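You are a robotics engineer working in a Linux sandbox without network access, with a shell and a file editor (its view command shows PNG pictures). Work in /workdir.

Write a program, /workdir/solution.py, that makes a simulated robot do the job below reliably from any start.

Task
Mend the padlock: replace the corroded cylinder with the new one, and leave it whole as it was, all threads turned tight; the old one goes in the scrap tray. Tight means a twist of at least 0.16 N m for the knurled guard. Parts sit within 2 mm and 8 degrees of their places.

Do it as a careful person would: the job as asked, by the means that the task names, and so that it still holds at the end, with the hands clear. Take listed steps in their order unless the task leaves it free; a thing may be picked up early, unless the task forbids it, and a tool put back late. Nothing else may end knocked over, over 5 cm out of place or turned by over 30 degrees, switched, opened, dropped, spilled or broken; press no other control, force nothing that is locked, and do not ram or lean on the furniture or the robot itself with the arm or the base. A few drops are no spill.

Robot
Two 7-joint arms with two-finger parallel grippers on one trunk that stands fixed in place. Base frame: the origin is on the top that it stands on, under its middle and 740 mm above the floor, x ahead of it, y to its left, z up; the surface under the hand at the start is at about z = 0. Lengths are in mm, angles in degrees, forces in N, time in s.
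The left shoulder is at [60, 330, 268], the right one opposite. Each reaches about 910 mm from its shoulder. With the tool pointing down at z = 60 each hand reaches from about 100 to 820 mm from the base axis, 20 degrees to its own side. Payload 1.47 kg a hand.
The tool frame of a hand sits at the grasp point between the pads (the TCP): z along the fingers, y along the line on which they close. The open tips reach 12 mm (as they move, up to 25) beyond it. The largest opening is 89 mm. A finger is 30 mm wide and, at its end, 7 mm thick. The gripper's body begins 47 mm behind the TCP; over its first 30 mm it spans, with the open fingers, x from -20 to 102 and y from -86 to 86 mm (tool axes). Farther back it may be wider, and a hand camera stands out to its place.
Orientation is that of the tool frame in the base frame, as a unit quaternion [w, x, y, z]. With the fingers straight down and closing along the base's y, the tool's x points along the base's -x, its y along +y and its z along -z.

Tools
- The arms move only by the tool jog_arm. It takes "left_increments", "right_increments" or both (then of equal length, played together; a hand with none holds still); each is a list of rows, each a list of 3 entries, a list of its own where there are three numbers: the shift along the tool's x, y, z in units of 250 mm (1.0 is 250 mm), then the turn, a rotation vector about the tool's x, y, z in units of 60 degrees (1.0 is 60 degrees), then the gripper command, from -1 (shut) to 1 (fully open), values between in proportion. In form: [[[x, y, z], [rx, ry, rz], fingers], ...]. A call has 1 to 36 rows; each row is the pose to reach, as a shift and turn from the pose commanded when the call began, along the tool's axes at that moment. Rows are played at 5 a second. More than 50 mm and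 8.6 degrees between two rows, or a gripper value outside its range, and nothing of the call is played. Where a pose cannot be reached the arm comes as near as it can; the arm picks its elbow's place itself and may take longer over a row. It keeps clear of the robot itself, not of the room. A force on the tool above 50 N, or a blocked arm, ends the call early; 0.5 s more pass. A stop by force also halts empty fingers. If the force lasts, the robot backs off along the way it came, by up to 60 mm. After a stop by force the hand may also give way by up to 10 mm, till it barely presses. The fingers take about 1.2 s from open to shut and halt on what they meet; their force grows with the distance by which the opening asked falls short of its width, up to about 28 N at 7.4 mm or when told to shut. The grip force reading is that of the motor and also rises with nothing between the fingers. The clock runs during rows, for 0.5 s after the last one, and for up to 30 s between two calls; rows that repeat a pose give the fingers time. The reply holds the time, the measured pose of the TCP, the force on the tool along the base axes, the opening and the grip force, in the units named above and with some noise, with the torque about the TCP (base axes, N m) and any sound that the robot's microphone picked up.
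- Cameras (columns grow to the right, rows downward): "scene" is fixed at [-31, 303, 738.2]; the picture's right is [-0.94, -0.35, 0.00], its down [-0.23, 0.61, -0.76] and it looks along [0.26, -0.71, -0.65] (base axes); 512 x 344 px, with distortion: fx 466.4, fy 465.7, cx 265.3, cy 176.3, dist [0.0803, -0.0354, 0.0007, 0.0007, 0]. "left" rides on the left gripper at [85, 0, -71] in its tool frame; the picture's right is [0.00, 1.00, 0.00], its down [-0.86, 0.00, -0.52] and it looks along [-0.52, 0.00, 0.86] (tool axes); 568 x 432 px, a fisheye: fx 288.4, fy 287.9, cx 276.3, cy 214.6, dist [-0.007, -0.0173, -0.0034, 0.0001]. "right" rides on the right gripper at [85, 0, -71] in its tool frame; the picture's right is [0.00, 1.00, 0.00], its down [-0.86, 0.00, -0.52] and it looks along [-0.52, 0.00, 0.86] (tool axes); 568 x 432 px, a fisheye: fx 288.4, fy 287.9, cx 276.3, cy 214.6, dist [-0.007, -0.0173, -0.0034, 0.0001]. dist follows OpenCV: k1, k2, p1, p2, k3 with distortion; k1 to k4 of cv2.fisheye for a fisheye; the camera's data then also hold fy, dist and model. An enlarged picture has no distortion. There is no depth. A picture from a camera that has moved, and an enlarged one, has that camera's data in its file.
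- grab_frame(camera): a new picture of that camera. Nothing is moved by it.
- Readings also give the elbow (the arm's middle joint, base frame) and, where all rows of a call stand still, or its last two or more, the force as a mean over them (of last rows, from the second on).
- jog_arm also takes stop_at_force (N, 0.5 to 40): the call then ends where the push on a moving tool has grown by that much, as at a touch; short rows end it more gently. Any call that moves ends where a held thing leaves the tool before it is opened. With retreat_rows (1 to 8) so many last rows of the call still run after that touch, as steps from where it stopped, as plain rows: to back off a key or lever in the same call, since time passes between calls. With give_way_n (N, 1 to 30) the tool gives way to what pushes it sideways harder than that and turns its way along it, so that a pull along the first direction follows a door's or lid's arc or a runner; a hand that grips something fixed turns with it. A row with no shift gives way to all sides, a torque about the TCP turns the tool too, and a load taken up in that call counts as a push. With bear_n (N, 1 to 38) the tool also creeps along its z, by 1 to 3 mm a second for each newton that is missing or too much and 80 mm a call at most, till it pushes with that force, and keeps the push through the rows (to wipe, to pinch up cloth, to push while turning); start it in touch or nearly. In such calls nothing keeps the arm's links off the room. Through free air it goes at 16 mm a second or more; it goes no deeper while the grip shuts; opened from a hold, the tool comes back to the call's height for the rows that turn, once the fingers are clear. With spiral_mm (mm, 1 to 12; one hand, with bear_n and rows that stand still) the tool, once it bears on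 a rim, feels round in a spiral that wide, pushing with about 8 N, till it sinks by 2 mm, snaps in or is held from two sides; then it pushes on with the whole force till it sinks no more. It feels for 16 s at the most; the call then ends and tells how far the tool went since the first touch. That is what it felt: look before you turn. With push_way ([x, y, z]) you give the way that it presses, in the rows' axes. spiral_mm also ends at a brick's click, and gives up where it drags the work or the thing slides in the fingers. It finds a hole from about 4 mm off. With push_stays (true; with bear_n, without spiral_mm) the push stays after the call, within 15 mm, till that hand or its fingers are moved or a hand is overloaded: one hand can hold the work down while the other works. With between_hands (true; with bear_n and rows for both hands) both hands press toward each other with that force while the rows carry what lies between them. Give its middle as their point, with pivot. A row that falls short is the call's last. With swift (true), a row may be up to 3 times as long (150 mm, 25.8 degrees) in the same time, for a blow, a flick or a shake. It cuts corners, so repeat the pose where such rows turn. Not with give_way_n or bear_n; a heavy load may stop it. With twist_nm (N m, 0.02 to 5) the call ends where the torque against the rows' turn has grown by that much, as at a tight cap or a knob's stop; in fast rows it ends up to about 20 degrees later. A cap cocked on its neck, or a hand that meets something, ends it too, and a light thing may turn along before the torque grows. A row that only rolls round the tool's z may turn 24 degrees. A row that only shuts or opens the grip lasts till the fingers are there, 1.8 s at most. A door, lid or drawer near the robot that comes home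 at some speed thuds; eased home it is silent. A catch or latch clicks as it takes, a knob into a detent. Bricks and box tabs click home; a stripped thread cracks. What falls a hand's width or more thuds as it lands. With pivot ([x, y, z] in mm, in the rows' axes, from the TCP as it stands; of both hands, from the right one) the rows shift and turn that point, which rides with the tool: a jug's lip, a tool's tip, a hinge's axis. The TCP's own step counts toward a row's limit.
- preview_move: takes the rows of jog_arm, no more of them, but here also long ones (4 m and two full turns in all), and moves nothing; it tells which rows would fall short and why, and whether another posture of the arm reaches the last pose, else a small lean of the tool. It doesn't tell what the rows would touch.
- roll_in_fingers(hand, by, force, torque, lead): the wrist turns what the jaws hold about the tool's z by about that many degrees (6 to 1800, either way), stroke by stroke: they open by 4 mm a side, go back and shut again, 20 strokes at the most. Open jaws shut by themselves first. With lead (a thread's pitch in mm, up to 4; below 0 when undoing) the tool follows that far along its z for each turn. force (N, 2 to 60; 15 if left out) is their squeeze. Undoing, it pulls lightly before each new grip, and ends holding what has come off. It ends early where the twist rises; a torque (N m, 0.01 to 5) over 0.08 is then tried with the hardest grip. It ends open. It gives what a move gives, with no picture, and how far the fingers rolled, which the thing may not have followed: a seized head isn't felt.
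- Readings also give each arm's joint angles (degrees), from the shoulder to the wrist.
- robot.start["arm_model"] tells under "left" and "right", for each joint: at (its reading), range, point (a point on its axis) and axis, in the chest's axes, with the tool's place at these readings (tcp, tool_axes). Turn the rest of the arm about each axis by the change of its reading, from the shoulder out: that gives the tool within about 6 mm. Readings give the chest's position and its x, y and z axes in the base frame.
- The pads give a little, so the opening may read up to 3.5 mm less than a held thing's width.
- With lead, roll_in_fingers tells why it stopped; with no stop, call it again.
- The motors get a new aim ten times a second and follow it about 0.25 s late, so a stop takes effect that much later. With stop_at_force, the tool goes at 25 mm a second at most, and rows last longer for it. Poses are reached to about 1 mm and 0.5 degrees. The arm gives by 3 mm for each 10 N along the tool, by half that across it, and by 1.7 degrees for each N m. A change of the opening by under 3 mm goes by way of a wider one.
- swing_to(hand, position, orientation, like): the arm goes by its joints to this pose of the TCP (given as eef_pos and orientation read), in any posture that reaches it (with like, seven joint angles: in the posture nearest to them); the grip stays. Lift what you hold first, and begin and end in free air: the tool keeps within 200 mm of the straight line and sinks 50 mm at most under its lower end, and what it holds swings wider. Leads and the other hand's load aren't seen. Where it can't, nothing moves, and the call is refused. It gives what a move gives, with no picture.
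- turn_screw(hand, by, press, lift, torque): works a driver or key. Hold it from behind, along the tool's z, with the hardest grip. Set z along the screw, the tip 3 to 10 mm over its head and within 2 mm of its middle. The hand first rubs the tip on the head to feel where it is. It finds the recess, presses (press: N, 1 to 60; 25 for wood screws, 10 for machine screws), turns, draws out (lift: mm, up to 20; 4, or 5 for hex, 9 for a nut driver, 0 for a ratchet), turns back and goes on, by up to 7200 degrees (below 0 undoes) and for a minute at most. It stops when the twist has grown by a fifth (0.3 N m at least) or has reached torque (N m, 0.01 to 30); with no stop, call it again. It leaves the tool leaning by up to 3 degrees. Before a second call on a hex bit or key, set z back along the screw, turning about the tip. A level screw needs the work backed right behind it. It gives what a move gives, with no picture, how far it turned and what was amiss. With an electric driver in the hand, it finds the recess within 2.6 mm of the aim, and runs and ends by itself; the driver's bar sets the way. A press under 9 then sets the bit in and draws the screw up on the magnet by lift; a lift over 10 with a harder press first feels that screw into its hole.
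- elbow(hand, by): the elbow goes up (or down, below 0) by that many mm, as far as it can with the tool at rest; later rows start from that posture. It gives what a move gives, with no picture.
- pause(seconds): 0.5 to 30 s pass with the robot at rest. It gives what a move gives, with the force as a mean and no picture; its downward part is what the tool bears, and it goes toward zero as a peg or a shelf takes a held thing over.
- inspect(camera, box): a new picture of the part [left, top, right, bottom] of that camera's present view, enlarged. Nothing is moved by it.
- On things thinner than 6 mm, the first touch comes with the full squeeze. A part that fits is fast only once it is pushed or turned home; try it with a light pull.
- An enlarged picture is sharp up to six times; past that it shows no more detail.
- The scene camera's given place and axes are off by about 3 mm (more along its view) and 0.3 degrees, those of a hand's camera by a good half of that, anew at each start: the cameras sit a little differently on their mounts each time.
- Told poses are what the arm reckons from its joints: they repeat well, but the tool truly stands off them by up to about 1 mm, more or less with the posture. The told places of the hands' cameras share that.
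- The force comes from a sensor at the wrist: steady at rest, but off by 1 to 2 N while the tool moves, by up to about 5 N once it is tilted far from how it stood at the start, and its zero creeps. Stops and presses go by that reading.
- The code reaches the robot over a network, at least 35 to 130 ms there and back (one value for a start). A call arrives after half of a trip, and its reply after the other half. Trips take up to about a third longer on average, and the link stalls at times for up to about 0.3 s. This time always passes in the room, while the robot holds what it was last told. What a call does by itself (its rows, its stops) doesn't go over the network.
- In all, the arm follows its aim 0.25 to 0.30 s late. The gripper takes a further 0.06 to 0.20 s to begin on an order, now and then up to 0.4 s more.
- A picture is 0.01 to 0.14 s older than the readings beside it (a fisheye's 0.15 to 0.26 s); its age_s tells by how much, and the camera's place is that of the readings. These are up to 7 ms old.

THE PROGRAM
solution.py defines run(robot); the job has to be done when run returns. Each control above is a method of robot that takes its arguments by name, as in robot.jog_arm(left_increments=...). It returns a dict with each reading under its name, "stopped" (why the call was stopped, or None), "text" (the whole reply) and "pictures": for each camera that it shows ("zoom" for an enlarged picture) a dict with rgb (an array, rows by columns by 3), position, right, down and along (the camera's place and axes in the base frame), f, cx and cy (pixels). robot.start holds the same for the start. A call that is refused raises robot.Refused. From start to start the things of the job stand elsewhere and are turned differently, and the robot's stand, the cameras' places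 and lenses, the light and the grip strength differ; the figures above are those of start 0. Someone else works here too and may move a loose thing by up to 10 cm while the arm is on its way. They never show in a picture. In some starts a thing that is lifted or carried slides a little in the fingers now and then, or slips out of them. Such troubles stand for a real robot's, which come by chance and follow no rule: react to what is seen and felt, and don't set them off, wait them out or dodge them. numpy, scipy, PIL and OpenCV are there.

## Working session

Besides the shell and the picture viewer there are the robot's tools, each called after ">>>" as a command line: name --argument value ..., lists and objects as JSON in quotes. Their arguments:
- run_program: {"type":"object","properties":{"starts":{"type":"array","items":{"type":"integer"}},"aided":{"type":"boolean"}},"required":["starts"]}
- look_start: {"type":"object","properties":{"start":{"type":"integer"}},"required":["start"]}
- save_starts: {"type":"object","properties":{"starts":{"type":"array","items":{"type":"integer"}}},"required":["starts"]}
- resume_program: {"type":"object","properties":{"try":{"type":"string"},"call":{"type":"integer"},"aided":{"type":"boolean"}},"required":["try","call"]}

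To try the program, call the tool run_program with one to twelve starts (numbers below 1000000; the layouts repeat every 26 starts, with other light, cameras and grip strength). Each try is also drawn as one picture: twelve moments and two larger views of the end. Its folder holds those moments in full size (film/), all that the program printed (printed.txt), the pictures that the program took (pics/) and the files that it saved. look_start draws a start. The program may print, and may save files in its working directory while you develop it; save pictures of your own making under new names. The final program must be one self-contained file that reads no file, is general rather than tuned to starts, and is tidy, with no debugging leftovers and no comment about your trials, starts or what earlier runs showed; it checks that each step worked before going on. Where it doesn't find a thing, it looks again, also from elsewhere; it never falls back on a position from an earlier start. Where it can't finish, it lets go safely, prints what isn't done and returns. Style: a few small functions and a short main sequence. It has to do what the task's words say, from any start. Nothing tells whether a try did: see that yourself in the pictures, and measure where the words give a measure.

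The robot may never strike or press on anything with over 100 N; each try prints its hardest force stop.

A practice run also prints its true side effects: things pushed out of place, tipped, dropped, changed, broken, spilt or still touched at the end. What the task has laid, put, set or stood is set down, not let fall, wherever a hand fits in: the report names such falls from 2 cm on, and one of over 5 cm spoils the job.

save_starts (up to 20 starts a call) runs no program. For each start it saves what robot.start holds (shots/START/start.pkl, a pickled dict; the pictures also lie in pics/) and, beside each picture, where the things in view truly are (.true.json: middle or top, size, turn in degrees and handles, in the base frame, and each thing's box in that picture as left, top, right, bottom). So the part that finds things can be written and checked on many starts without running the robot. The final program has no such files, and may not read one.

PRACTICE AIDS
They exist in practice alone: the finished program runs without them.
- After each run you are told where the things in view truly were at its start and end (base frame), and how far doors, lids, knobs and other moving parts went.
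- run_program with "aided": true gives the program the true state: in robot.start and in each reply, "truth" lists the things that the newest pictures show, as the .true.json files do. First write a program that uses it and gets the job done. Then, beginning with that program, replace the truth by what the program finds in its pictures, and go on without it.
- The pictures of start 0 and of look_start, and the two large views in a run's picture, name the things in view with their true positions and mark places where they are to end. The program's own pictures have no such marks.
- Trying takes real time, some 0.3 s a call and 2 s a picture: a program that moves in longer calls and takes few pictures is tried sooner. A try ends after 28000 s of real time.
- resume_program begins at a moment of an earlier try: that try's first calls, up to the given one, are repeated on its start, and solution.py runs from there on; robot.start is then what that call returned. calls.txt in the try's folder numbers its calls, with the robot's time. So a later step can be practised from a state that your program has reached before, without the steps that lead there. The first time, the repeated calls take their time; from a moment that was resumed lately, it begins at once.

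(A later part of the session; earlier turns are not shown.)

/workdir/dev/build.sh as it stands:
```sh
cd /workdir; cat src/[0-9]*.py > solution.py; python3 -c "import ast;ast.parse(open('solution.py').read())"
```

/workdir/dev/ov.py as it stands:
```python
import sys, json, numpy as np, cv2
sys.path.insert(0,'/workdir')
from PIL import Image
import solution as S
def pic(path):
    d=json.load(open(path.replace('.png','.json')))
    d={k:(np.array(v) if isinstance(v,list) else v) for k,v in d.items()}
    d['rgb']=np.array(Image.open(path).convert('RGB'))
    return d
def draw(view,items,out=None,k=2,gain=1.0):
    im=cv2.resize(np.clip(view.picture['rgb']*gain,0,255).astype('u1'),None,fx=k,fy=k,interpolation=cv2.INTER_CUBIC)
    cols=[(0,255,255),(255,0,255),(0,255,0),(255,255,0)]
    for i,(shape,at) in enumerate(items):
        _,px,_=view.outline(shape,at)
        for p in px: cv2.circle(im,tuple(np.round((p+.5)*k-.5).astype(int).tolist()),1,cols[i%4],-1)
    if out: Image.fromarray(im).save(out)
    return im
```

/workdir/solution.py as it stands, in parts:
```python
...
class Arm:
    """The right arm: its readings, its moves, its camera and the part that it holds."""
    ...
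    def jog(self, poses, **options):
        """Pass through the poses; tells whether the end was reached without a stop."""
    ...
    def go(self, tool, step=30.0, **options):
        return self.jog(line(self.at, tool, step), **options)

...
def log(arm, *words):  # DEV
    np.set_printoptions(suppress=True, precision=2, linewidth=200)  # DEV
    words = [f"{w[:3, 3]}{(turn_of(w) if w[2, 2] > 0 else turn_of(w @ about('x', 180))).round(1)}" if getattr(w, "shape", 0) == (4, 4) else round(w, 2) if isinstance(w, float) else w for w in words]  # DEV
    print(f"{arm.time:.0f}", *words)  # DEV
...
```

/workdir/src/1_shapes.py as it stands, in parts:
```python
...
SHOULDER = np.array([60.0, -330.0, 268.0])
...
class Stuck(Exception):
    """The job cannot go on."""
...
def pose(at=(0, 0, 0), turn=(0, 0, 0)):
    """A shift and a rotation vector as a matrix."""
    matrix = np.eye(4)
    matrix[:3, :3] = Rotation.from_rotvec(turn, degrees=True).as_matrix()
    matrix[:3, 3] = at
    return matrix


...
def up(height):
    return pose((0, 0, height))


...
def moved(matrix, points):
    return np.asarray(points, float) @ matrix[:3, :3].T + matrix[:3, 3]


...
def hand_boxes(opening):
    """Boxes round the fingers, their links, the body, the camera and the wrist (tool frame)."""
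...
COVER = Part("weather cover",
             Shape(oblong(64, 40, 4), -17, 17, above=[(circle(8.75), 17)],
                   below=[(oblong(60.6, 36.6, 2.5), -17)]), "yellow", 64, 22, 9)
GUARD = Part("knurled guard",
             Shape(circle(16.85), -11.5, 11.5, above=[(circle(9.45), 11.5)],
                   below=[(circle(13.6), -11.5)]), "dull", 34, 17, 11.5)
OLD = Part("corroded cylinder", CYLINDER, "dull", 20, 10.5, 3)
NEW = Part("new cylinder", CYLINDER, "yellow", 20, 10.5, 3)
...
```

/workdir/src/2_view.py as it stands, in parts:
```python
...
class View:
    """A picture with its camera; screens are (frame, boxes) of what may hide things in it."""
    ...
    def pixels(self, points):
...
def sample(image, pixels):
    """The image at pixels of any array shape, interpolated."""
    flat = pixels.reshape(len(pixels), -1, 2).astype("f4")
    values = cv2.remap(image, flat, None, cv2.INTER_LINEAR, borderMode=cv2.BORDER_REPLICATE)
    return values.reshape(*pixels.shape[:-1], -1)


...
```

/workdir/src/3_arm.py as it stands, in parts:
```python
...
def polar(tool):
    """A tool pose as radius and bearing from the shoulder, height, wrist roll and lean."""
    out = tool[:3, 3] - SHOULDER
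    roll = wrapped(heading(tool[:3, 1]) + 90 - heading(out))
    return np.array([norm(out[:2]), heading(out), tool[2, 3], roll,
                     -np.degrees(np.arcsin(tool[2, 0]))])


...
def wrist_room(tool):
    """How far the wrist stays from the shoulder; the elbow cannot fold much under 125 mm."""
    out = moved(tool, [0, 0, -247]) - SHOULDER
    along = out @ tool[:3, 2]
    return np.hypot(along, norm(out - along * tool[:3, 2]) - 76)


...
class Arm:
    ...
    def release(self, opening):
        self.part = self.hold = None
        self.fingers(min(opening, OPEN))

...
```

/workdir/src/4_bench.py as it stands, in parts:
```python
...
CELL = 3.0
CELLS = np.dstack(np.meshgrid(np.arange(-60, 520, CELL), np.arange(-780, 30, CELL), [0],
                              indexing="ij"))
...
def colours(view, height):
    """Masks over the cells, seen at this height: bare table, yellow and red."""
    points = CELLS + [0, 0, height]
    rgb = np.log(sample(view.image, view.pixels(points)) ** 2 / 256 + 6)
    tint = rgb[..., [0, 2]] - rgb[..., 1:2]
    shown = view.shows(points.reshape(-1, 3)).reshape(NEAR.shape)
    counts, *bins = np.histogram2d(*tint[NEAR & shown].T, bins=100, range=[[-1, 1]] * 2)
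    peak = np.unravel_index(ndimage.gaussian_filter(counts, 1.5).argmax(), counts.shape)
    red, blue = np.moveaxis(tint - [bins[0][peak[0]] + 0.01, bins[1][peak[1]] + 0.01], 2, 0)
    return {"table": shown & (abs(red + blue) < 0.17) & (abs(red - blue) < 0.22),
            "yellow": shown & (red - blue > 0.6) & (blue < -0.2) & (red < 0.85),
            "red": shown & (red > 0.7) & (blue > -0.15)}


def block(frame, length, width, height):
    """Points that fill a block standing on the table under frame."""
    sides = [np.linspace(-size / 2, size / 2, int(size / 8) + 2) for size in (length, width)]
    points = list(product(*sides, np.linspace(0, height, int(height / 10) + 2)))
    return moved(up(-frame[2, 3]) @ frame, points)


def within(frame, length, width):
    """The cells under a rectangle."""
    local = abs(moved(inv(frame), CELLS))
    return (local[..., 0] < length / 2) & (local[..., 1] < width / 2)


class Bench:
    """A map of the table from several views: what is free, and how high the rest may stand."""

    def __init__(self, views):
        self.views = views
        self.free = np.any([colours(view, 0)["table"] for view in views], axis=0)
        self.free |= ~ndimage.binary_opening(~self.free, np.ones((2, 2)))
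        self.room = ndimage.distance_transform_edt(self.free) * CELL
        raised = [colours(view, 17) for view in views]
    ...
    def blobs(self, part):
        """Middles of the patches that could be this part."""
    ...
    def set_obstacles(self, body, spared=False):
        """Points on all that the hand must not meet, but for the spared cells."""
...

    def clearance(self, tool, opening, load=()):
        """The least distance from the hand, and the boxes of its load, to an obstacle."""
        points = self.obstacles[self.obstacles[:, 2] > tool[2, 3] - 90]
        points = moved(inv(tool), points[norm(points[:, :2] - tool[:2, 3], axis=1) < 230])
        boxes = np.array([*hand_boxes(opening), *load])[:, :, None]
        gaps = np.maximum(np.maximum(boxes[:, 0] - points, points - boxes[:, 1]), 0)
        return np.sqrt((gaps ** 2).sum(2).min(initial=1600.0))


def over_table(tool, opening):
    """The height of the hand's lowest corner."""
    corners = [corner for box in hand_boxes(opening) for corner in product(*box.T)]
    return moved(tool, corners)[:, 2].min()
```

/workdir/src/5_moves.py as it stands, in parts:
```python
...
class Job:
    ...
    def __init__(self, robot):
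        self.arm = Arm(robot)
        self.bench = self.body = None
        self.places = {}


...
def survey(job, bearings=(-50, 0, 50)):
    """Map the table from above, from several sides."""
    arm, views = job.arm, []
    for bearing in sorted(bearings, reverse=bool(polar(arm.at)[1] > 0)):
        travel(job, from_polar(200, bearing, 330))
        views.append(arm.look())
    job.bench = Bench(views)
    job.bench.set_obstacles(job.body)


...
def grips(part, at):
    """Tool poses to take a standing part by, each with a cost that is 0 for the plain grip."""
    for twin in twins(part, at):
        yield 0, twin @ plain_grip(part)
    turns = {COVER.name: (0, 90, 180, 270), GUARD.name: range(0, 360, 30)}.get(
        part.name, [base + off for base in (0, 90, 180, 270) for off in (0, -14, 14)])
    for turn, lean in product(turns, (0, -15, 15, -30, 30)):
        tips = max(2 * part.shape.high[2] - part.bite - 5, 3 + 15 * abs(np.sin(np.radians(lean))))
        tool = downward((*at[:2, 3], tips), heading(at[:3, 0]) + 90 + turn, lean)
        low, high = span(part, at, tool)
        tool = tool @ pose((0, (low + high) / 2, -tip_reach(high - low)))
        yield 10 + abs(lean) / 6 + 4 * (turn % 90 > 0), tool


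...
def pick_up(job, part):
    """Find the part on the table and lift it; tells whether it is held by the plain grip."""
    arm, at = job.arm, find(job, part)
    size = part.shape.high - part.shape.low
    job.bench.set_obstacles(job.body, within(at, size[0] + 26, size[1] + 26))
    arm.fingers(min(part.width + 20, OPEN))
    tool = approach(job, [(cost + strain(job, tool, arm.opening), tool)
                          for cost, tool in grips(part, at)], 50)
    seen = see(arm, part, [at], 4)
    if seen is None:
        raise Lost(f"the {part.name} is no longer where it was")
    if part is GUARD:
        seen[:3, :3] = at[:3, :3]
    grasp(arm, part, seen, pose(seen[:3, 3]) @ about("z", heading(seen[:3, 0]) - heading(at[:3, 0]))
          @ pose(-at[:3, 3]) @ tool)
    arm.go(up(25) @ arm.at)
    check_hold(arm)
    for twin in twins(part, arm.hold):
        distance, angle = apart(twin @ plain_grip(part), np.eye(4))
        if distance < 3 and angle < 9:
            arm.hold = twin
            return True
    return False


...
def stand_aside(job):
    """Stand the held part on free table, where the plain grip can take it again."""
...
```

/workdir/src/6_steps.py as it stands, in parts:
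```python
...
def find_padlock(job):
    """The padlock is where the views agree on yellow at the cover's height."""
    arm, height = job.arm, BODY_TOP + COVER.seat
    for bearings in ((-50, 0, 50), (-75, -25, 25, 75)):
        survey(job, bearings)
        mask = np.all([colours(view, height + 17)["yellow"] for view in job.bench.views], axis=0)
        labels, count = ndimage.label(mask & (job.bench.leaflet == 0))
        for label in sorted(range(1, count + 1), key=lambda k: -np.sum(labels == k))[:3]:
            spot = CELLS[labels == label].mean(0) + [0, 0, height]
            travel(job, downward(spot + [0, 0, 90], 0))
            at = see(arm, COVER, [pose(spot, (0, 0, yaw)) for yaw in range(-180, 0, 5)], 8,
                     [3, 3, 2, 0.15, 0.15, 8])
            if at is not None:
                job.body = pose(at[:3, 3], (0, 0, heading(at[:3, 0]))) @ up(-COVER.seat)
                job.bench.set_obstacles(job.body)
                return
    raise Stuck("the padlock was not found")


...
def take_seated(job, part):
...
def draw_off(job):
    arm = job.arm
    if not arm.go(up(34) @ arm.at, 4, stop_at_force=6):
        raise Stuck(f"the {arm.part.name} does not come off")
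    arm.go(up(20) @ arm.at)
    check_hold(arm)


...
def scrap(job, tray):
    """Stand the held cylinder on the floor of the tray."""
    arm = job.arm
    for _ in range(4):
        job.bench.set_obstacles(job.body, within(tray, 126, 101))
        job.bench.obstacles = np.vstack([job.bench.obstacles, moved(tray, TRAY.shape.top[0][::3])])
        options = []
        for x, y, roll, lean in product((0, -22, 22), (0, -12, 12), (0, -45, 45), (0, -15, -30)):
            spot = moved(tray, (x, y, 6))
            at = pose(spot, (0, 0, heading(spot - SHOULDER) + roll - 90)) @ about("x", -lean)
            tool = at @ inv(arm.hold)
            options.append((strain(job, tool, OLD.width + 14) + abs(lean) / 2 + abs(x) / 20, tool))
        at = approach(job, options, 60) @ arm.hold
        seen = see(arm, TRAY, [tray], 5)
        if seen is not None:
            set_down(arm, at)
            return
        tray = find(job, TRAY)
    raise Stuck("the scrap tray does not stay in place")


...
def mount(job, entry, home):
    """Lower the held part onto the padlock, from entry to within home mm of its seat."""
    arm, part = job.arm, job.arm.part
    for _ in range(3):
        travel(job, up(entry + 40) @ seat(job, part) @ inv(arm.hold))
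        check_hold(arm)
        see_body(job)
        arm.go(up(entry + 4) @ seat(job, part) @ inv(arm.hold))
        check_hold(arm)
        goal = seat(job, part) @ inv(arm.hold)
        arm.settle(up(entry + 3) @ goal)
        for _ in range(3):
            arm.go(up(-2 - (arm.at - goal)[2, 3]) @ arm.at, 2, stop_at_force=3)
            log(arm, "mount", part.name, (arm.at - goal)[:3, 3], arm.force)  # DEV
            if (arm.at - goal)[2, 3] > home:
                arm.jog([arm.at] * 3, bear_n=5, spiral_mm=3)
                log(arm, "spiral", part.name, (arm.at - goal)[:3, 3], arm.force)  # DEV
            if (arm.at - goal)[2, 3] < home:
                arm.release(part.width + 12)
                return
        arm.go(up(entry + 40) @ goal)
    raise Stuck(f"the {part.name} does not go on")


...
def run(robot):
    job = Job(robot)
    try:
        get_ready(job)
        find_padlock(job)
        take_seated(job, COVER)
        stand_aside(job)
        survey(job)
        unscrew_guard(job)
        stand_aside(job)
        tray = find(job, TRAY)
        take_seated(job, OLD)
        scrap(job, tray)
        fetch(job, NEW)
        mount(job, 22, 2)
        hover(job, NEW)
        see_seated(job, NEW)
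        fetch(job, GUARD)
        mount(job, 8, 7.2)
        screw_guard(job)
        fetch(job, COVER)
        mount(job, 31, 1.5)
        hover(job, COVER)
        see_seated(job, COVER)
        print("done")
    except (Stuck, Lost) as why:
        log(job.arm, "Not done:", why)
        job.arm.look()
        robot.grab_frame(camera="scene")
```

View /workdir/runs/012_start8/film.png

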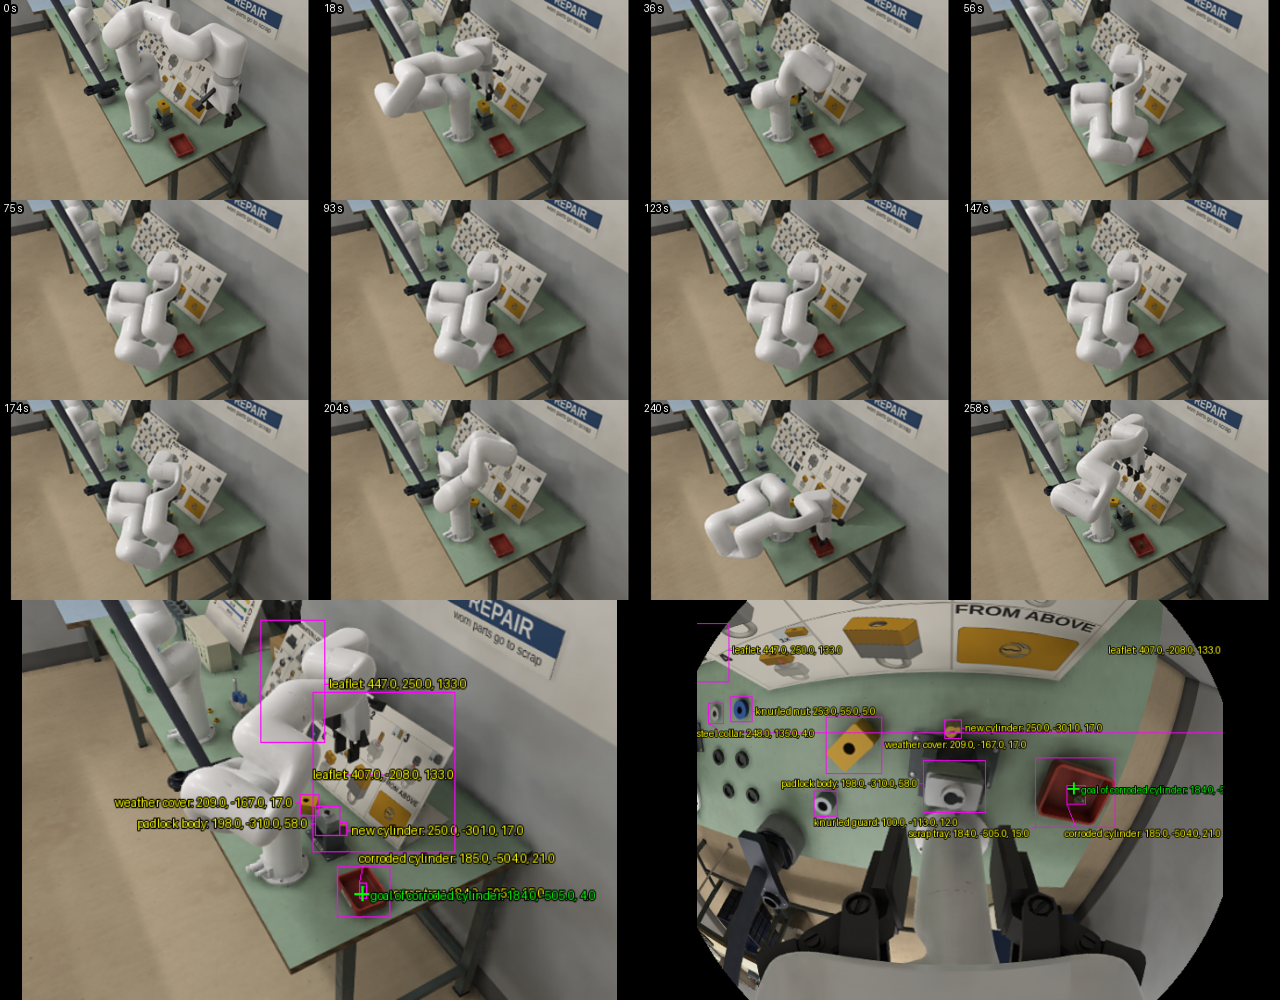

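```bash
cd /workdir && ls runs/012_start8/pics/*right.png | tail -n 6; cat runs/012_start8/pics/$(ls runs/012_start8/pics | grep right.json | tail -n 1); cat >> dev/ov.py <<'EOF'
def tool_of(p):
    m=np.eye(4); m[:3,0]=-p['down']; m[:3,1]=p['right']; m[:3,2]=p['along']; m[:3,3]=p['position']
    u,_,vt=np.linalg.svd(m[:3,:3]); m[:3,:3]=u@vt
    return m@np.linalg.inv(S.pose((85,0,-71),(0,-31.2,0)))
def fview(path,off=(0,0,0),w=89):
    p=pic(path); t=tool_of(p)
    return S.View(p,t[:3,:3]@np.array(off,float),[(t,S.hand_boxes(w)[4:])])
def benchmap(b,out,k=4):
    im=np.zeros(b.free.shape+(3,),'u1'); im[b.free]=(60,140,80)
    im[b.leaflet>0]=(200,200,200)
    im[(b.votes['yellow']>0)&~b.free]=(230,200,0); im[(b.votes['red']>0)&~b.free]=(220,0,0)
    im=cv2.resize(im[::-1,::-1],None,fx=k,fy=k,interpolation=cv2.INTER_NEAREST)
    if out: Image.fromarray(im).save(out)
    return im
EOF
cat > dev/t4.py <<'EOF'
from ov import *
import glob
fs=sorted(glob.glob('/workdir/runs/012_start8/pics/*right.png'))[-4:-1]
views=[fview(f,(.67,1.91,-2.96)) for f in fs]
b=S.Bench(views); benchmap(b,'/workdir/dev/a.png')
class J: pass
j=J(); j.bench=b; j.body=S.pose((197.5,-310.4,100),(0,0,-90))
at=S.pose((249.4,-301.1,17),(0,0,-63.4))
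size=S.NEW.shape.high-S.NEW.shape.low
b.set_obstacles(j.body,S.within(at,size[0]+26,size[1]+26))
np.set_printoptions(suppress=True,precision=1)
rows=[]
for c,t in S.grips(S.NEW,at):
    rows.append((min(b.clearance(S.up(z)@t,40) for z in (0,25)),c,S.polar(t),S.wrist_room(t),S.over_table(t,40)))
for r in sorted(rows,key=lambda r:-r[0])[:15]: print(r)
EOF
cd dev && python3 t4.py
```

```text
runs/012_start8/pics/174_right.png
runs/012_start8/pics/177_right.png
runs/012_start8/pics/207_right.png
runs/012_start8/pics/210_right.png
runs/012_start8/pics/214_right.png
runs/012_start8/pics/219_right.png
{"position": [342.9, -285.1, 350.7], "right": [0.1545, -0.988, -0.0009], "down": [-0.8456, -0.1327, 0.5171], "along": [-0.5109, -0.0791, -0.856], "f": 288.4, "cx": 276.3, "cy": 214.6, "fy": 287.9, "dist": [-0.007, -0.0173, -0.0034, 0.0001], "model": "fisheye", "age_s": 0.197}(np.float64(0.1472049131701425), 12.5, array([197.8,   9.2,  42.6,  17.4,  15. ]), np.float64(188.7301170441432), np.float64(15.700611244524247))
(np.float64(0.0), 0, array([191.6,   8.7,  48.5,  17.9,  -0. ]), np.float64(118.81582847915828), np.float64(24.62073365947357))
(np.float64(0.0), 10.0, array([191.6,   8.7,  43.5,  17.9,  -0. ]), np.float64(117.76515722609813), np.float64(19.621097388214967))
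(np.float64(0.0), 12.5, array([185.5,   8.1,  42.6,  18.5, -15. ]), np.float64(52.6940117298909), np.float64(15.700611244524247))
(np.float64(0.0), 15.0, array([179.8,   7.4,  40.1,  19.2, -30. ]), np.float64(36.20749663274628), np.float64(11.970898818310552))
(np.float64(0.0), 15.0, array([203.5,   9.8,  40.1,  16.8,  30. ]), np.float64(258.59775227093513), np.float64(11.970898818310552))
(np.float64(0.0), 14.0, array([191.6,   8.6,  43.5,   4. ,  -0. ]), np.float64(117.76768328120743), np.float64(19.620700693082984))
(np.float64(0.0), 16.5, array([185.1,   8.5,  42.6,   4.1, -15. ]), np.float64(48.44528159419385), np.float64(15.700228066451103))
(np.float64(0.0), 16.5, array([198.1,   8.8,  42.6,   3.8,  15. ]), np.float64(191.30064494064024), np.float64(15.700228066451103))
(np.float64(0.0), 19.0, array([179.1,   8.4,  40.1,   4.2, -30. ]), np.float64(51.6688579953456), np.float64(11.970555270248688))
(np.float64(0.0), 19.0, array([204.1,   8.9,  40.1,   3.7,  30. ]), np.float64(262.67005081289045), np.float64(11.970555270248688))
(np.float64(0.0), 14.0, array([191.7,   8.6,  43.5,  32. ,  -0. ]), np.float64(117.8221901039338), np.float64(19.62070069308298))
(np.float64(0.0), 16.5, array([186.2,   7.6,  42.6,  33. , -15. ]), np.float64(62.272486525305325), np.float64(15.7002280664511))
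(np.float64(0.0), 16.5, array([197.2,   9.6,  42.6,  31. ,  15. ]), np.float64(182.9815232066852), np.float64(15.7002280664511))
(np.float64(0.0), 19.0, array([181.2,   6.6,  40.1,  34. , -30. ]), np.float64(36.845967421619456), np.float64(11.970555270248692))
```

View /workdir/dev/a.png

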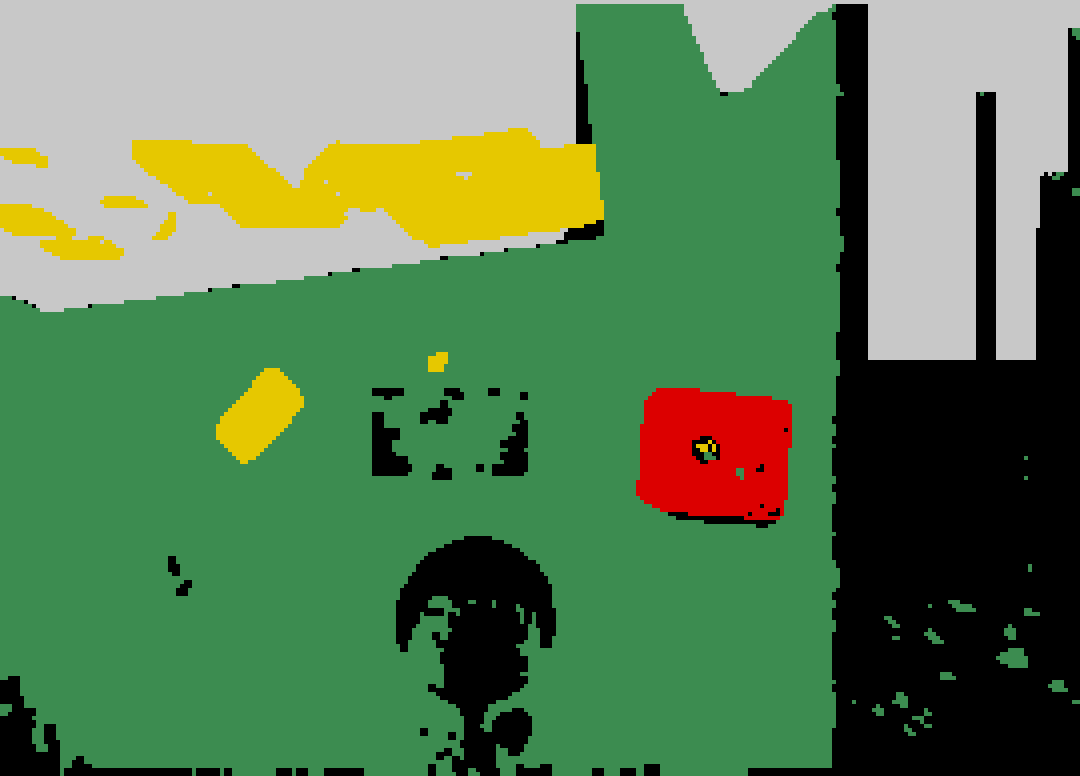

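View /workdir/runs/012_start8/pics/219_right.png

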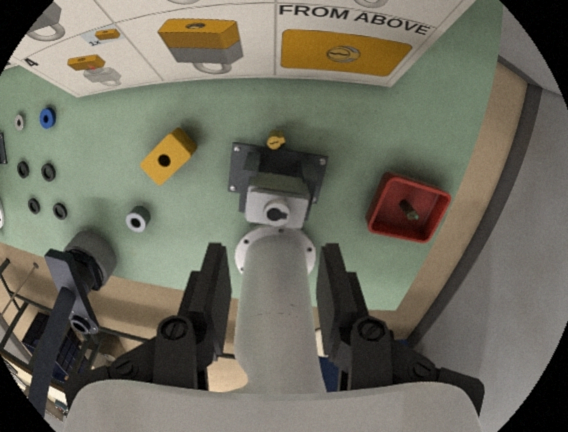

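```bash
cd /workdir && cat > dev/scratch.sh <<'EOF'
# usage: sh dev/scratch.sh file  -> solution.py = library + file
cd /workdir; cat src/[0-9]*.py $1 > solution.py
EOF
cat > dev/s1.py <<'EOF'


def run(robot):
    arm = Arm(robot)
    arm.opening = 0
    print(robot.start["text"])
    for k in range(14):
        arm.jog([up(1.0) @ arm.at] * 3)
        log(arm, k, arm.at, arm.force, arm.width)
    arm.go(up(30) @ arm.at, 4, stop_at_force=6)
    log(arm, arm.at, arm.force, arm.width)
EOF
sh dev/scratch.sh dev/s1.py
```

```text
(no output)
```

>>> resume_program --try "012_start6" --call 30

```text
start 6: the program ran to its end; ended at 49 s after 15 calls; force stops 0; side effects: pl cover is still touched; picture: runs/013_start6/film.png
truly, at the start (base frame, mm): new cylinder middle [189.0, -211.0, 17.0], turned 160.0 degrees; knurled guard middle [198.0, -360.0, 112.0], turned -90.0 degrees; weather cover middle [198.0, -360.0, 109.0], turned -90.0 degrees; corroded cylinder middle [198.0, -360.0, 103.0], turned -90.0 degrees; scrap top [101.0, -519.0, 4.0], turned -112.0 degrees; leaflet middle [446.0, -261.0, 133.0], turned -84.0 degrees; leaflet middle [447.0, 200.0, 133.0], turned -90.0 degrees; knurled nut middle [253.0, 5.0, 5.0], turned -90.0 degrees; steel collar middle [248.0, 85.0, 4.0], turned -90.0 degrees; number dial middle [158.0, 20.0, 4.0], turned 10.0 degrees; number dial middle [158.0, 95.0, 4.0], turned 175.0 degrees; number dial middle [83.0, 10.0, 4.0], turned 80.0 degrees; padlock body middle [198.0, -360.0, 58.0], turned -90.0 degrees
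truly, at the end (base frame, mm): new cylinder middle [189.0, -211.0, 17.0], turned 160.0 degrees; knurled guard middle [198.0, -360.0, 112.0], turned -90.0 degrees; weather cover middle [198.0, -360.0, 153.0], turned -90.0 degrees; corroded cylinder middle [198.0, -360.0, 103.0], turned -90.0 degrees; scrap top [101.0, -519.0, 4.0], turned -112.0 degrees; padlock body middle [198.0, -360.0, 58.0], turned -90.0 degrees; scrap tray middle [101.0, -519.0, 15.0], turned -112.0 degrees; leaflet middle [446.0, -261.0, 133.0], turned -84.0 degrees; leaflet middle [447.0, 200.0, 133.0], turned -90.0 degrees; knurled nut middle [253.0, 5.0, 5.0], turned -90.0 degrees; number dial middle [158.0, 20.0, 4.0], turned 10.0 degrees; number dial middle [83.0, 10.0, 4.0], turned 80.0 degrees; steel collar middle [248.0, 85.0, 4.0], turned -90.0 degrees; dial lock body middle [248.0, 377.0, 58.0], turned -90.0 degrees
time_s: 29.6
left_eef_pos: [330.2, 150.4, 419.6]
left_orientation: [0.001, 0.002, 1.0, 0.0]
left_ft_force: [0.1, 0.0, 0.1]
left_ft_torque: [0.0, 0.02, 0.0]
left_grip_width: 88.7
left_grasp_force: 0.1
left_joint angles: [55.2, -27.9, -14.6, 110.5, -6.9, 96.5, -138.8]
left_elbow: [18.0, 413.0, 551.2]
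right_eef_pos: [197.4, -360.0, 124.2]
right_orientation: [-0.002, 1.0, -0.003, -0.003]
right_ft_force: [0.5, 0.1, 0.0]
right_ft_torque: [-0.02, 0.04, 0.02]
right_grip_width: 63.9
right_grasp_force: 27.1
right_joint angles: [18.3, -92.3, -36.0, 180.8, -35.6, 92.0, 19.0]
right_elbow: [-210.0, -451.9, 299.1]
right joints allow a turn about the tool's z of: [80.0, -50.0]
chest position: [0.0, 0.1, 268.2]
chest axes: [[1.0, 0.0, 0.0], [0.0, 1.0, 0.0], [0.0, 0.0, 1.0]]
stopped in row 2 (right hand): the force on the tool changed by as much as was asked; the commanded pose now lies on the row's line, as far along as the tool got
31 0 [ 197.6 -360.3  124.3][ 0.3  0.5 -0.2] [-1.63  2.5  -1.33] 63.9
32 1 [ 197.8 -360.2  125.8][ 0.3  0.5 -0.3] [-2.49  0.52 -1.3 ] 63.9
33 2 [ 197.7 -360.2  127.6][ 0.3  0.3 -0.3] [-0.61  0.12 -0.69] 63.9
34 3 [ 197.8 -360.3  128.6][ 0.2  0.5 -0.3] [-0.25 -0.13 -0.54] 63.9
36 4 [ 197.8 -360.3  129.5][ 0.2  0.5 -0.3] [-0.21 -0.02 -0.42] 63.9
37 5 [ 197.8 -360.3  130.3][ 0.2  0.5 -0.3] [-0.22  0.03 -0.44] 63.9
38 6 [ 197.9 -360.3  131.3][ 0.2  0.5 -0.3] [-0.1  -0.01 -0.45] 63.9
39 7 [ 197.8 -360.3  132.2][ 0.2  0.5 -0.3] [-0.09  0.11 -0.51] 63.9
40 8 [ 197.9 -360.3  133.1][ 0.2  0.5 -0.3] [-0.24  0.07 -0.51] 63.9
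42 9 [ 197.7 -360.5  134. ][ 0.2  0.5 -0.3] [-0.49 -0.07 -0.55] 63.9
43 10 [ 197.7 -360.4  135. ][ 0.2  0.5 -0.3] [-0.35  0.01 -0.46] 63.9
44 11 [ 197.7 -360.4  135.8][ 0.2  0.5 -0.3] [-0.26  0.05 -0.34] 63.9
45 12 [ 197.7 -360.3  136.8][ 0.2  0.5 -0.3] [-0.26  0.05 -0.23] 63.9
46 13 [ 197.7 -360.4  138.7][ 0.2  0.5 -0.3] [-0.24  0.06 -0.14] 63.9
49 [ 197.7 -360.2  168.3][ 0.2  0.3 -0.3] [-0.2  0.1 -0.4] 63.9
```

```bash
cd /workdir && cat > dev/t5.py <<'EOF'
from ov import *
import glob
def crop(views,c,r=45,z=0):
    g=np.arange(-r,r,.5); P=np.dstack(np.meshgrid(c[0]-g,c[1]-g,[z],indexing='ij'))
    return np.hstack([S.sample(v.picture['rgb'].astype('f4'),v.pixels(P)) for v in views])
rows=[]
fs=sorted(glob.glob('/workdir/runs/012_start8/pics/*right.png'))[-4:-1]
views=[fview(f,(.67,1.91,-2.96)) for f in fs]
rows.append(np.hstack([crop(views,(100,-113)),crop(views,(184,-505))]))
fs=sorted(glob.glob('/workdir/runs/011_start6/pics/*right.png'))[-8:-5]
views=[fview(f,(-2.4,-1.5,1)) for f in fs]
rows.append(np.hstack([crop(views,(264,-167)),crop(views,(189,-211))]))
Image.fromarray(np.clip(np.vstack(rows)*1.3,0,255).astype('u1')).save('/workdir/dev/a.png')
EOF
cd dev && python3 t5.py
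```

```text
(no output)
```

View /workdir/dev/a.png

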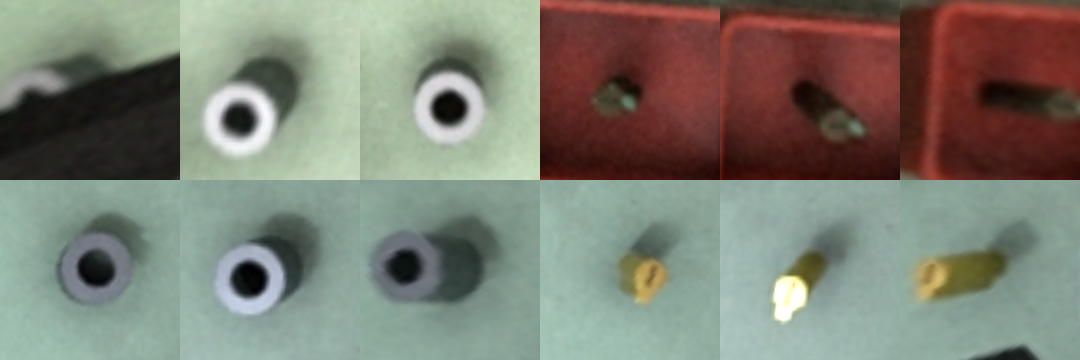

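```bash
cd /workdir && python3 - <<'EOF'
s=open('src/4_bench.py').read()
s=s.replace('''    return {"table": shown & (abs(red + blue) < 0.17) & (abs(red - blue) < 0.22),
''','''    tinted = shown & (abs(red + blue) < 0.17) & (abs(red - blue) < 0.22)
    usual = ndimage.gaussian_filter(rgb[..., 1] * tinted, 7) / (
        ndimage.gaussian_filter(1.0 * tinted, 7) + 1e-9)
    return {"table": tinted & (abs(rgb[..., 1] - usual) < 0.27),
''')
open('src/4_bench.py','w').write(s)
EOF
sh dev/build.sh; cat > dev/t5.py <<'EOF'
from ov import *
import glob
ims=[]
for run,sl,off in (('012_start8',slice(-4,-1),(.67,1.91,-2.96)),('011_start6',slice(-8,-5),(-2.4,-1.5,1)),('011_start6',slice(-5,-1),(-2.4,-1.5,1)),('012_start8',slice(2,5),(.67,1.91,-2.96))):
    fs=sorted(glob.glob(f'/workdir/runs/{run}/pics/*right.png'))[sl]
    b=S.Bench([fview(f,off) for f in fs]); ims.append(benchmap(b,None,2))
    for p in (S.GUARD,S.NEW,S.COVER,S.TRAY): print(run,p.name,[x[:2].round().tolist() for x in b.blobs(p)])
Image.fromarray(np.vstack([np.hstack(ims[:2]),np.hstack(ims[2:])])).save('/workdir/dev/a.png')
EOF
cd dev && python3 t5.py
```

```text
012_start8 knurled guard [[-37.0, -344.0], [-37.0, 15.0], [182.0, -507.0], [181.0, -259.0], [183.0, -358.0], [228.0, -513.0], [356.0, -416.0], [438.0, -777.0], [414.0, -405.0]]
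012_start8 new cylinder [[245.0, -301.0]]
012_start8 weather cover [[211.0, -167.0], [379.0, -411.0]]
012_start8 scrap tray [[181.0, -507.0]]
011_start6 knurled guard [[-56.0, -379.0], [-34.0, 15.0], [69.0, -340.0], [114.0, -531.0], [183.0, -315.0], [252.0, 10.0], [377.0, -62.0], [384.0, -126.0], [405.0, -19.0], [459.0, -519.0]]
011_start6 new cylinder [[192.0, -213.0], [381.0, -117.0], [398.0, -65.0], [419.0, -466.0], [410.0, -131.0], [412.0, -22.0], [455.0, -516.0]]
011_start6 weather cover [[268.0, -495.0], [398.0, -65.0], [419.0, -466.0], [410.0, -131.0], [455.0, -516.0]]
011_start6 scrap tray [[97.0, -522.0]]
011_start6 knurled guard [[-26.0, -1.0], [71.0, -346.0], [32.0, -293.0], [253.0, 10.0], [384.0, -81.0], [387.0, -7.0]]
011_start6 new cylinder [[190.0, -214.0], [388.0, -77.0], [424.0, -469.0], [433.0, -86.0]]
011_start6 weather cover [[270.0, -492.0], [388.0, -77.0], [424.0, -469.0]]
011_start6 scrap tray [[100.0, -520.0]]
012_start8 knurled guard [[-38.0, 14.0], [56.0, -333.0], [186.0, -359.0], [335.0, -149.0], [339.0, -164.0], [418.0, -407.0]]
012_start8 new cylinder [[115.0, -327.0], [172.0, -307.0], [183.0, -353.0], [204.0, -328.0], [246.0, -302.0], [372.0, -164.0], [379.0, -413.0], [380.0, -151.0]]
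012_start8 weather cover [[172.0, -307.0], [182.0, -265.0], [183.0, -353.0], [379.0, -413.0], [380.0, -151.0]]
012_start8 scrap tray [[181.0, -506.0]]
```

View /workdir/dev/a.png

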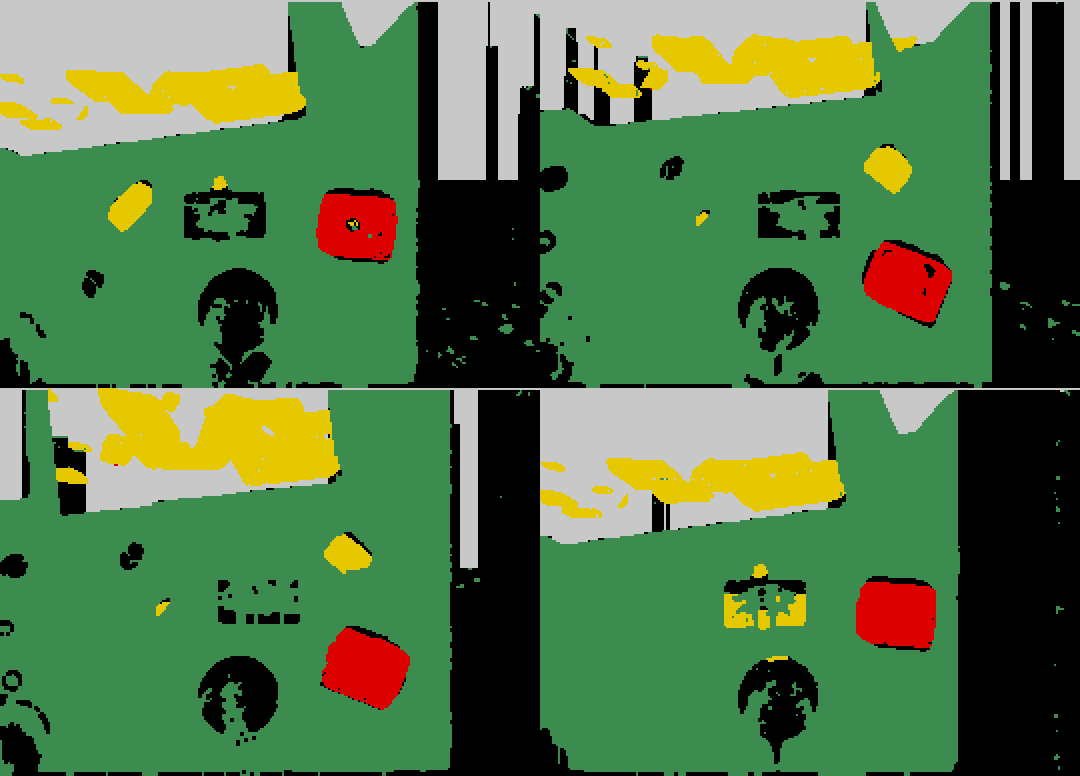

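```bash
cd /workdir && python3 - <<'EOF'
s=open('src/4_bench.py').read()
a=s.index('class Bench:'); b=s.index('    def clearance')
s=s[:a]+'''def patches(mask):
    """The connected pieces of a mask, largest first."""
    labels, _ = ndimage.label(mask)
    sizes = np.bincount(labels[mask])
    return [labels == k for k in np.argsort(-sizes)[:60] if sizes[k]]


def opened(mask, cells):
    return ndimage.binary_opening(mask, np.ones((cells, cells)))


class Bench:
    """A map of the table from several views: what is free, and how high the rest may stand."""

    def __init__(self, views, body):
        self.views = views
        self.fixed = norm(CELLS[..., :2] - SHOULDER[:2], axis=2) < 68
        if body is not None:
            self.fixed |= within(body, 124, 74)
        bare = np.any([colours(view, 0)["table"] for view in views], axis=0)
        self.free = patches(opened(~opened(~bare, 2), 3) | self.fixed)[0] & ~self.fixed
        self.room = ndimage.distance_transform_edt(self.free) * CELL
        raised = [colours(view, 17) for view in views]
        self.votes = {name: sum(masks[name].astype(int) for masks in raised)
                      for name in ("yellow", "red")}
        self.leaflet = self.find_leaflet()
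        self.loose = ~self.free & ~self.fixed & (self.leaflet == 0)
        self.obstacles = np.zeros((0, 3))

    def find_leaflet(self):
        """How far each cell lies behind the foot of the leaning leaflets."""
        x = CELLS[..., 0]
        behind = np.cumsum(self.free[::-1], axis=0)[::-1] == 0
        board = behind & (x > 250) & (self.votes["yellow"] + self.votes["red"] == 0)
        foot = np.where(board & self.free.any(0), x, x.max()).min(0)
        return np.maximum(x - ndimage.median_filter(foot, 9) + CELL, 0)

    def blobs(self, part):
        """Middles of the patches that could be this part."""
        if part.colour == "dull":
            mask = opened(self.loose & (self.votes["yellow"] + self.votes["red"] < 2), 3)
        else:
            mask = self.loose & (self.votes[part.colour] > 0)
        area = np.prod((part.shape.high - part.shape.low)[:2]) / CELL ** 2
        return [CELLS[patch].mean(0) for patch in patches(mask)
                if area / 6 < patch.sum() < area * 5]

    def set_obstacles(self, solids, spared=False):
        """Points on all that the hand must not meet: the solids, and the cells not spared."""
        heights = np.where(spared, 0, 1.4 * self.leaflet + 36.0 * self.loose)
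        tops = np.dstack([CELLS[..., :2], np.minimum(heights, 270)])[::2, ::2]
        tops = tops[tops[..., 2] > 0]
        self.obstacles = np.vstack([tops, tops[tops[:, 2] == 36] - [0, 0, 18], *solids])

'''+s[b:]
open('src/4_bench.py','w').write(s)

s=open('src/5_moves.py').read()
s=s.replace('''        self.places = {}
''','''        self.places, self.mounted = {}, [OLD, GUARD, COVER]

    def map_obstacles(self, spared=False):
        solids = [block(pose(SHOULDER), 70, 70, 330), block(pose(SHOULDER), 110, 110, 20)]
        if self.body is not None:
            solids += [block(self.body, *size) for size in
                       ((112, 62, 7), (82, 50, 66), (64, 40, 92), (60, 36, 100), (22, 22, 108))]
            solids += [moved(self.body @ up(part.seat), part.shape.corners) for part in self.mounted]
        self.bench.set_obstacles(solids, spared)
''')
s=s.replace('''    job.bench = Bench(views)
    job.bench.set_obstacles(job.body)''','''    job.bench = Bench(views, job.body)
    job.map_obstacles()''')
s=s.replace("job.bench.set_obstacles(job.body, within(at, size[0] + 26, size[1] + 26))","job.map_obstacles(within(at, size[0] + 26, size[1] + 26))")
s=s.replace("[base + off for base in (0, 90, 180, 270) for off in (0, -14, 14)])","[turn for turn in range(0, 360, 15) if turn % 180 not in (45, 60, 120, 135)])")
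open('src/5_moves.py','w').write(s)

s=open('src/6_steps.py').read()
s=s.replace("job.bench.set_obstacles(job.body)\n","job.map_obstacles()\n")
s=s.replace("job.bench.set_obstacles(job.body, within(tray, 126, 101))","job.map_obstacles(within(tray, 132, 107))")
s=s.replace('''    if not arm.go(up(34) @ arm.at, 4, stop_at_force=6):
        raise Stuck(f"the {arm.part.name} does not come off")
''','''    clear = up(34) @ arm.at
    if not any(arm.go(clear, 3, stop_at_force=8) for _ in range(4)):
        raise Stuck(f"the {arm.part.name} does not come off")
    job.mounted.pop()
    job.map_obstacles()
''')
s=s.replace('''                arm.release(part.width + 12)
                return
''','''                arm.release(part.width + 12)
                job.mounted.append(part)
                return
''')
s=s.replace('''        mask = np.all([colours(view, height + 17)["yellow"] for view in job.bench.views], axis=0)
        labels, count = ndimage.label(mask & (job.bench.leaflet == 0))
        for label in sorted(range(1, count + 1), key=lambda k: -np.sum(labels == k))[:3]:
            spot = CELLS[labels == label].mean(0) + [0, 0, height]
''','''        mask = np.all([colours(view, height + 17)["yellow"] for view in job.bench.views], axis=0)
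        for patch in patches(mask & (job.bench.leaflet == 0))[:3]:
            spot = CELLS[patch].mean(0) + [0, 0, height]
''')
s=s.replace('''        take_seated(job, COVER)
        stand_aside(job)''','''        job.bench = Bench(job.bench.views, job.body)
        job.map_obstacles()
        take_seated(job, COVER)
        stand_aside(job)''')
open('src/6_steps.py','w').write(s)
EOF
sh dev/build.sh; cat > dev/t5.py <<'EOF'
from ov import *
import glob
ims=[]
for run,sl,off,y in (('012_start8',slice(-4,-1),(.67,1.91,-2.96),-310),('011_start6',slice(-8,-5),(-2.4,-1.5,1),-360),('011_start6',slice(-5,-1),(-2.4,-1.5,1),-360),('012_start8',slice(2,5),(.67,1.91,-2.96),-310)):
    fs=sorted(glob.glob(f'/workdir/runs/{run}/pics/*right.png'))[sl]
    b=S.Bench([fview(f,off) for f in fs],S.pose((198,y,100),(0,0,-90))); ims.append(benchmap(b,None,2))
    for p in (S.GUARD,S.NEW,S.COVER,S.TRAY): print(run,p.name,[x[:2].round().tolist() for x in b.blobs(p)])
Image.fromarray(np.vstack([np.hstack(ims[:2]),np.hstack(ims[2:])])).save('/workdir/dev/a.png')
EOF
cd dev && python3 t5.py
```

```text
012_start8 knurled guard [[-34.0, -332.0], [-34.0, 6.0], [96.0, -110.0], [231.0, -511.0], [179.0, -507.0], [424.0, -409.0], [355.0, -420.0], [132.0, -518.0]]
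012_start8 new cylinder [[379.0, -414.0], [245.0, -301.0], [184.0, -499.0]]
012_start8 weather cover [[211.0, -167.0], [379.0, -414.0]]
012_start8 scrap tray [[181.0, -507.0]]
011_start6 knurled guard [[114.0, -530.0], [-33.0, 6.0], [252.0, 9.0], [268.0, -169.0], [-50.0, -376.0], [158.0, 18.0], [-57.0, -580.0], [49.0, -563.0], [456.0, -517.0], [68.0, 22.0], [389.0, -474.0], [151.0, -523.0], [-26.0, -329.0], [-55.0, -295.0], [88.0, 5.0], [135.0, -560.0], [-57.0, -520.0], [446.0, -465.0]]
011_start6 new cylinder [[418.0, -468.0], [455.0, -516.0], [192.0, -213.0]]
011_start6 weather cover [[268.0, -495.0], [418.0, -468.0], [455.0, -516.0]]
011_start6 scrap tray [[97.0, -522.0]]
011_start6 knurled guard [[-27.0, 2.0], [253.0, 8.0], [76.0, 14.0], [267.0, -169.0], [152.0, -526.0], [161.0, 19.0], [-57.0, -582.0], [21.0, -38.0], [388.0, -473.0]]
011_start6 new cylinder [[424.0, -469.0], [190.0, -214.0], [392.0, -57.0]]
011_start6 weather cover [[270.0, -492.0], [424.0, -469.0]]
011_start6 scrap tray [[100.0, -520.0]]
012_start8 knurled guard [[-35.0, 7.0], [231.0, -509.0], [423.0, -409.0], [354.0, -419.0], [-21.0, -326.0], [132.0, -519.0]]
012_start8 new cylinder [[379.0, -413.0], [246.0, -302.0]]
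012_start8 weather cover [[379.0, -413.0]]
012_start8 scrap tray [[181.0, -506.0]]
```

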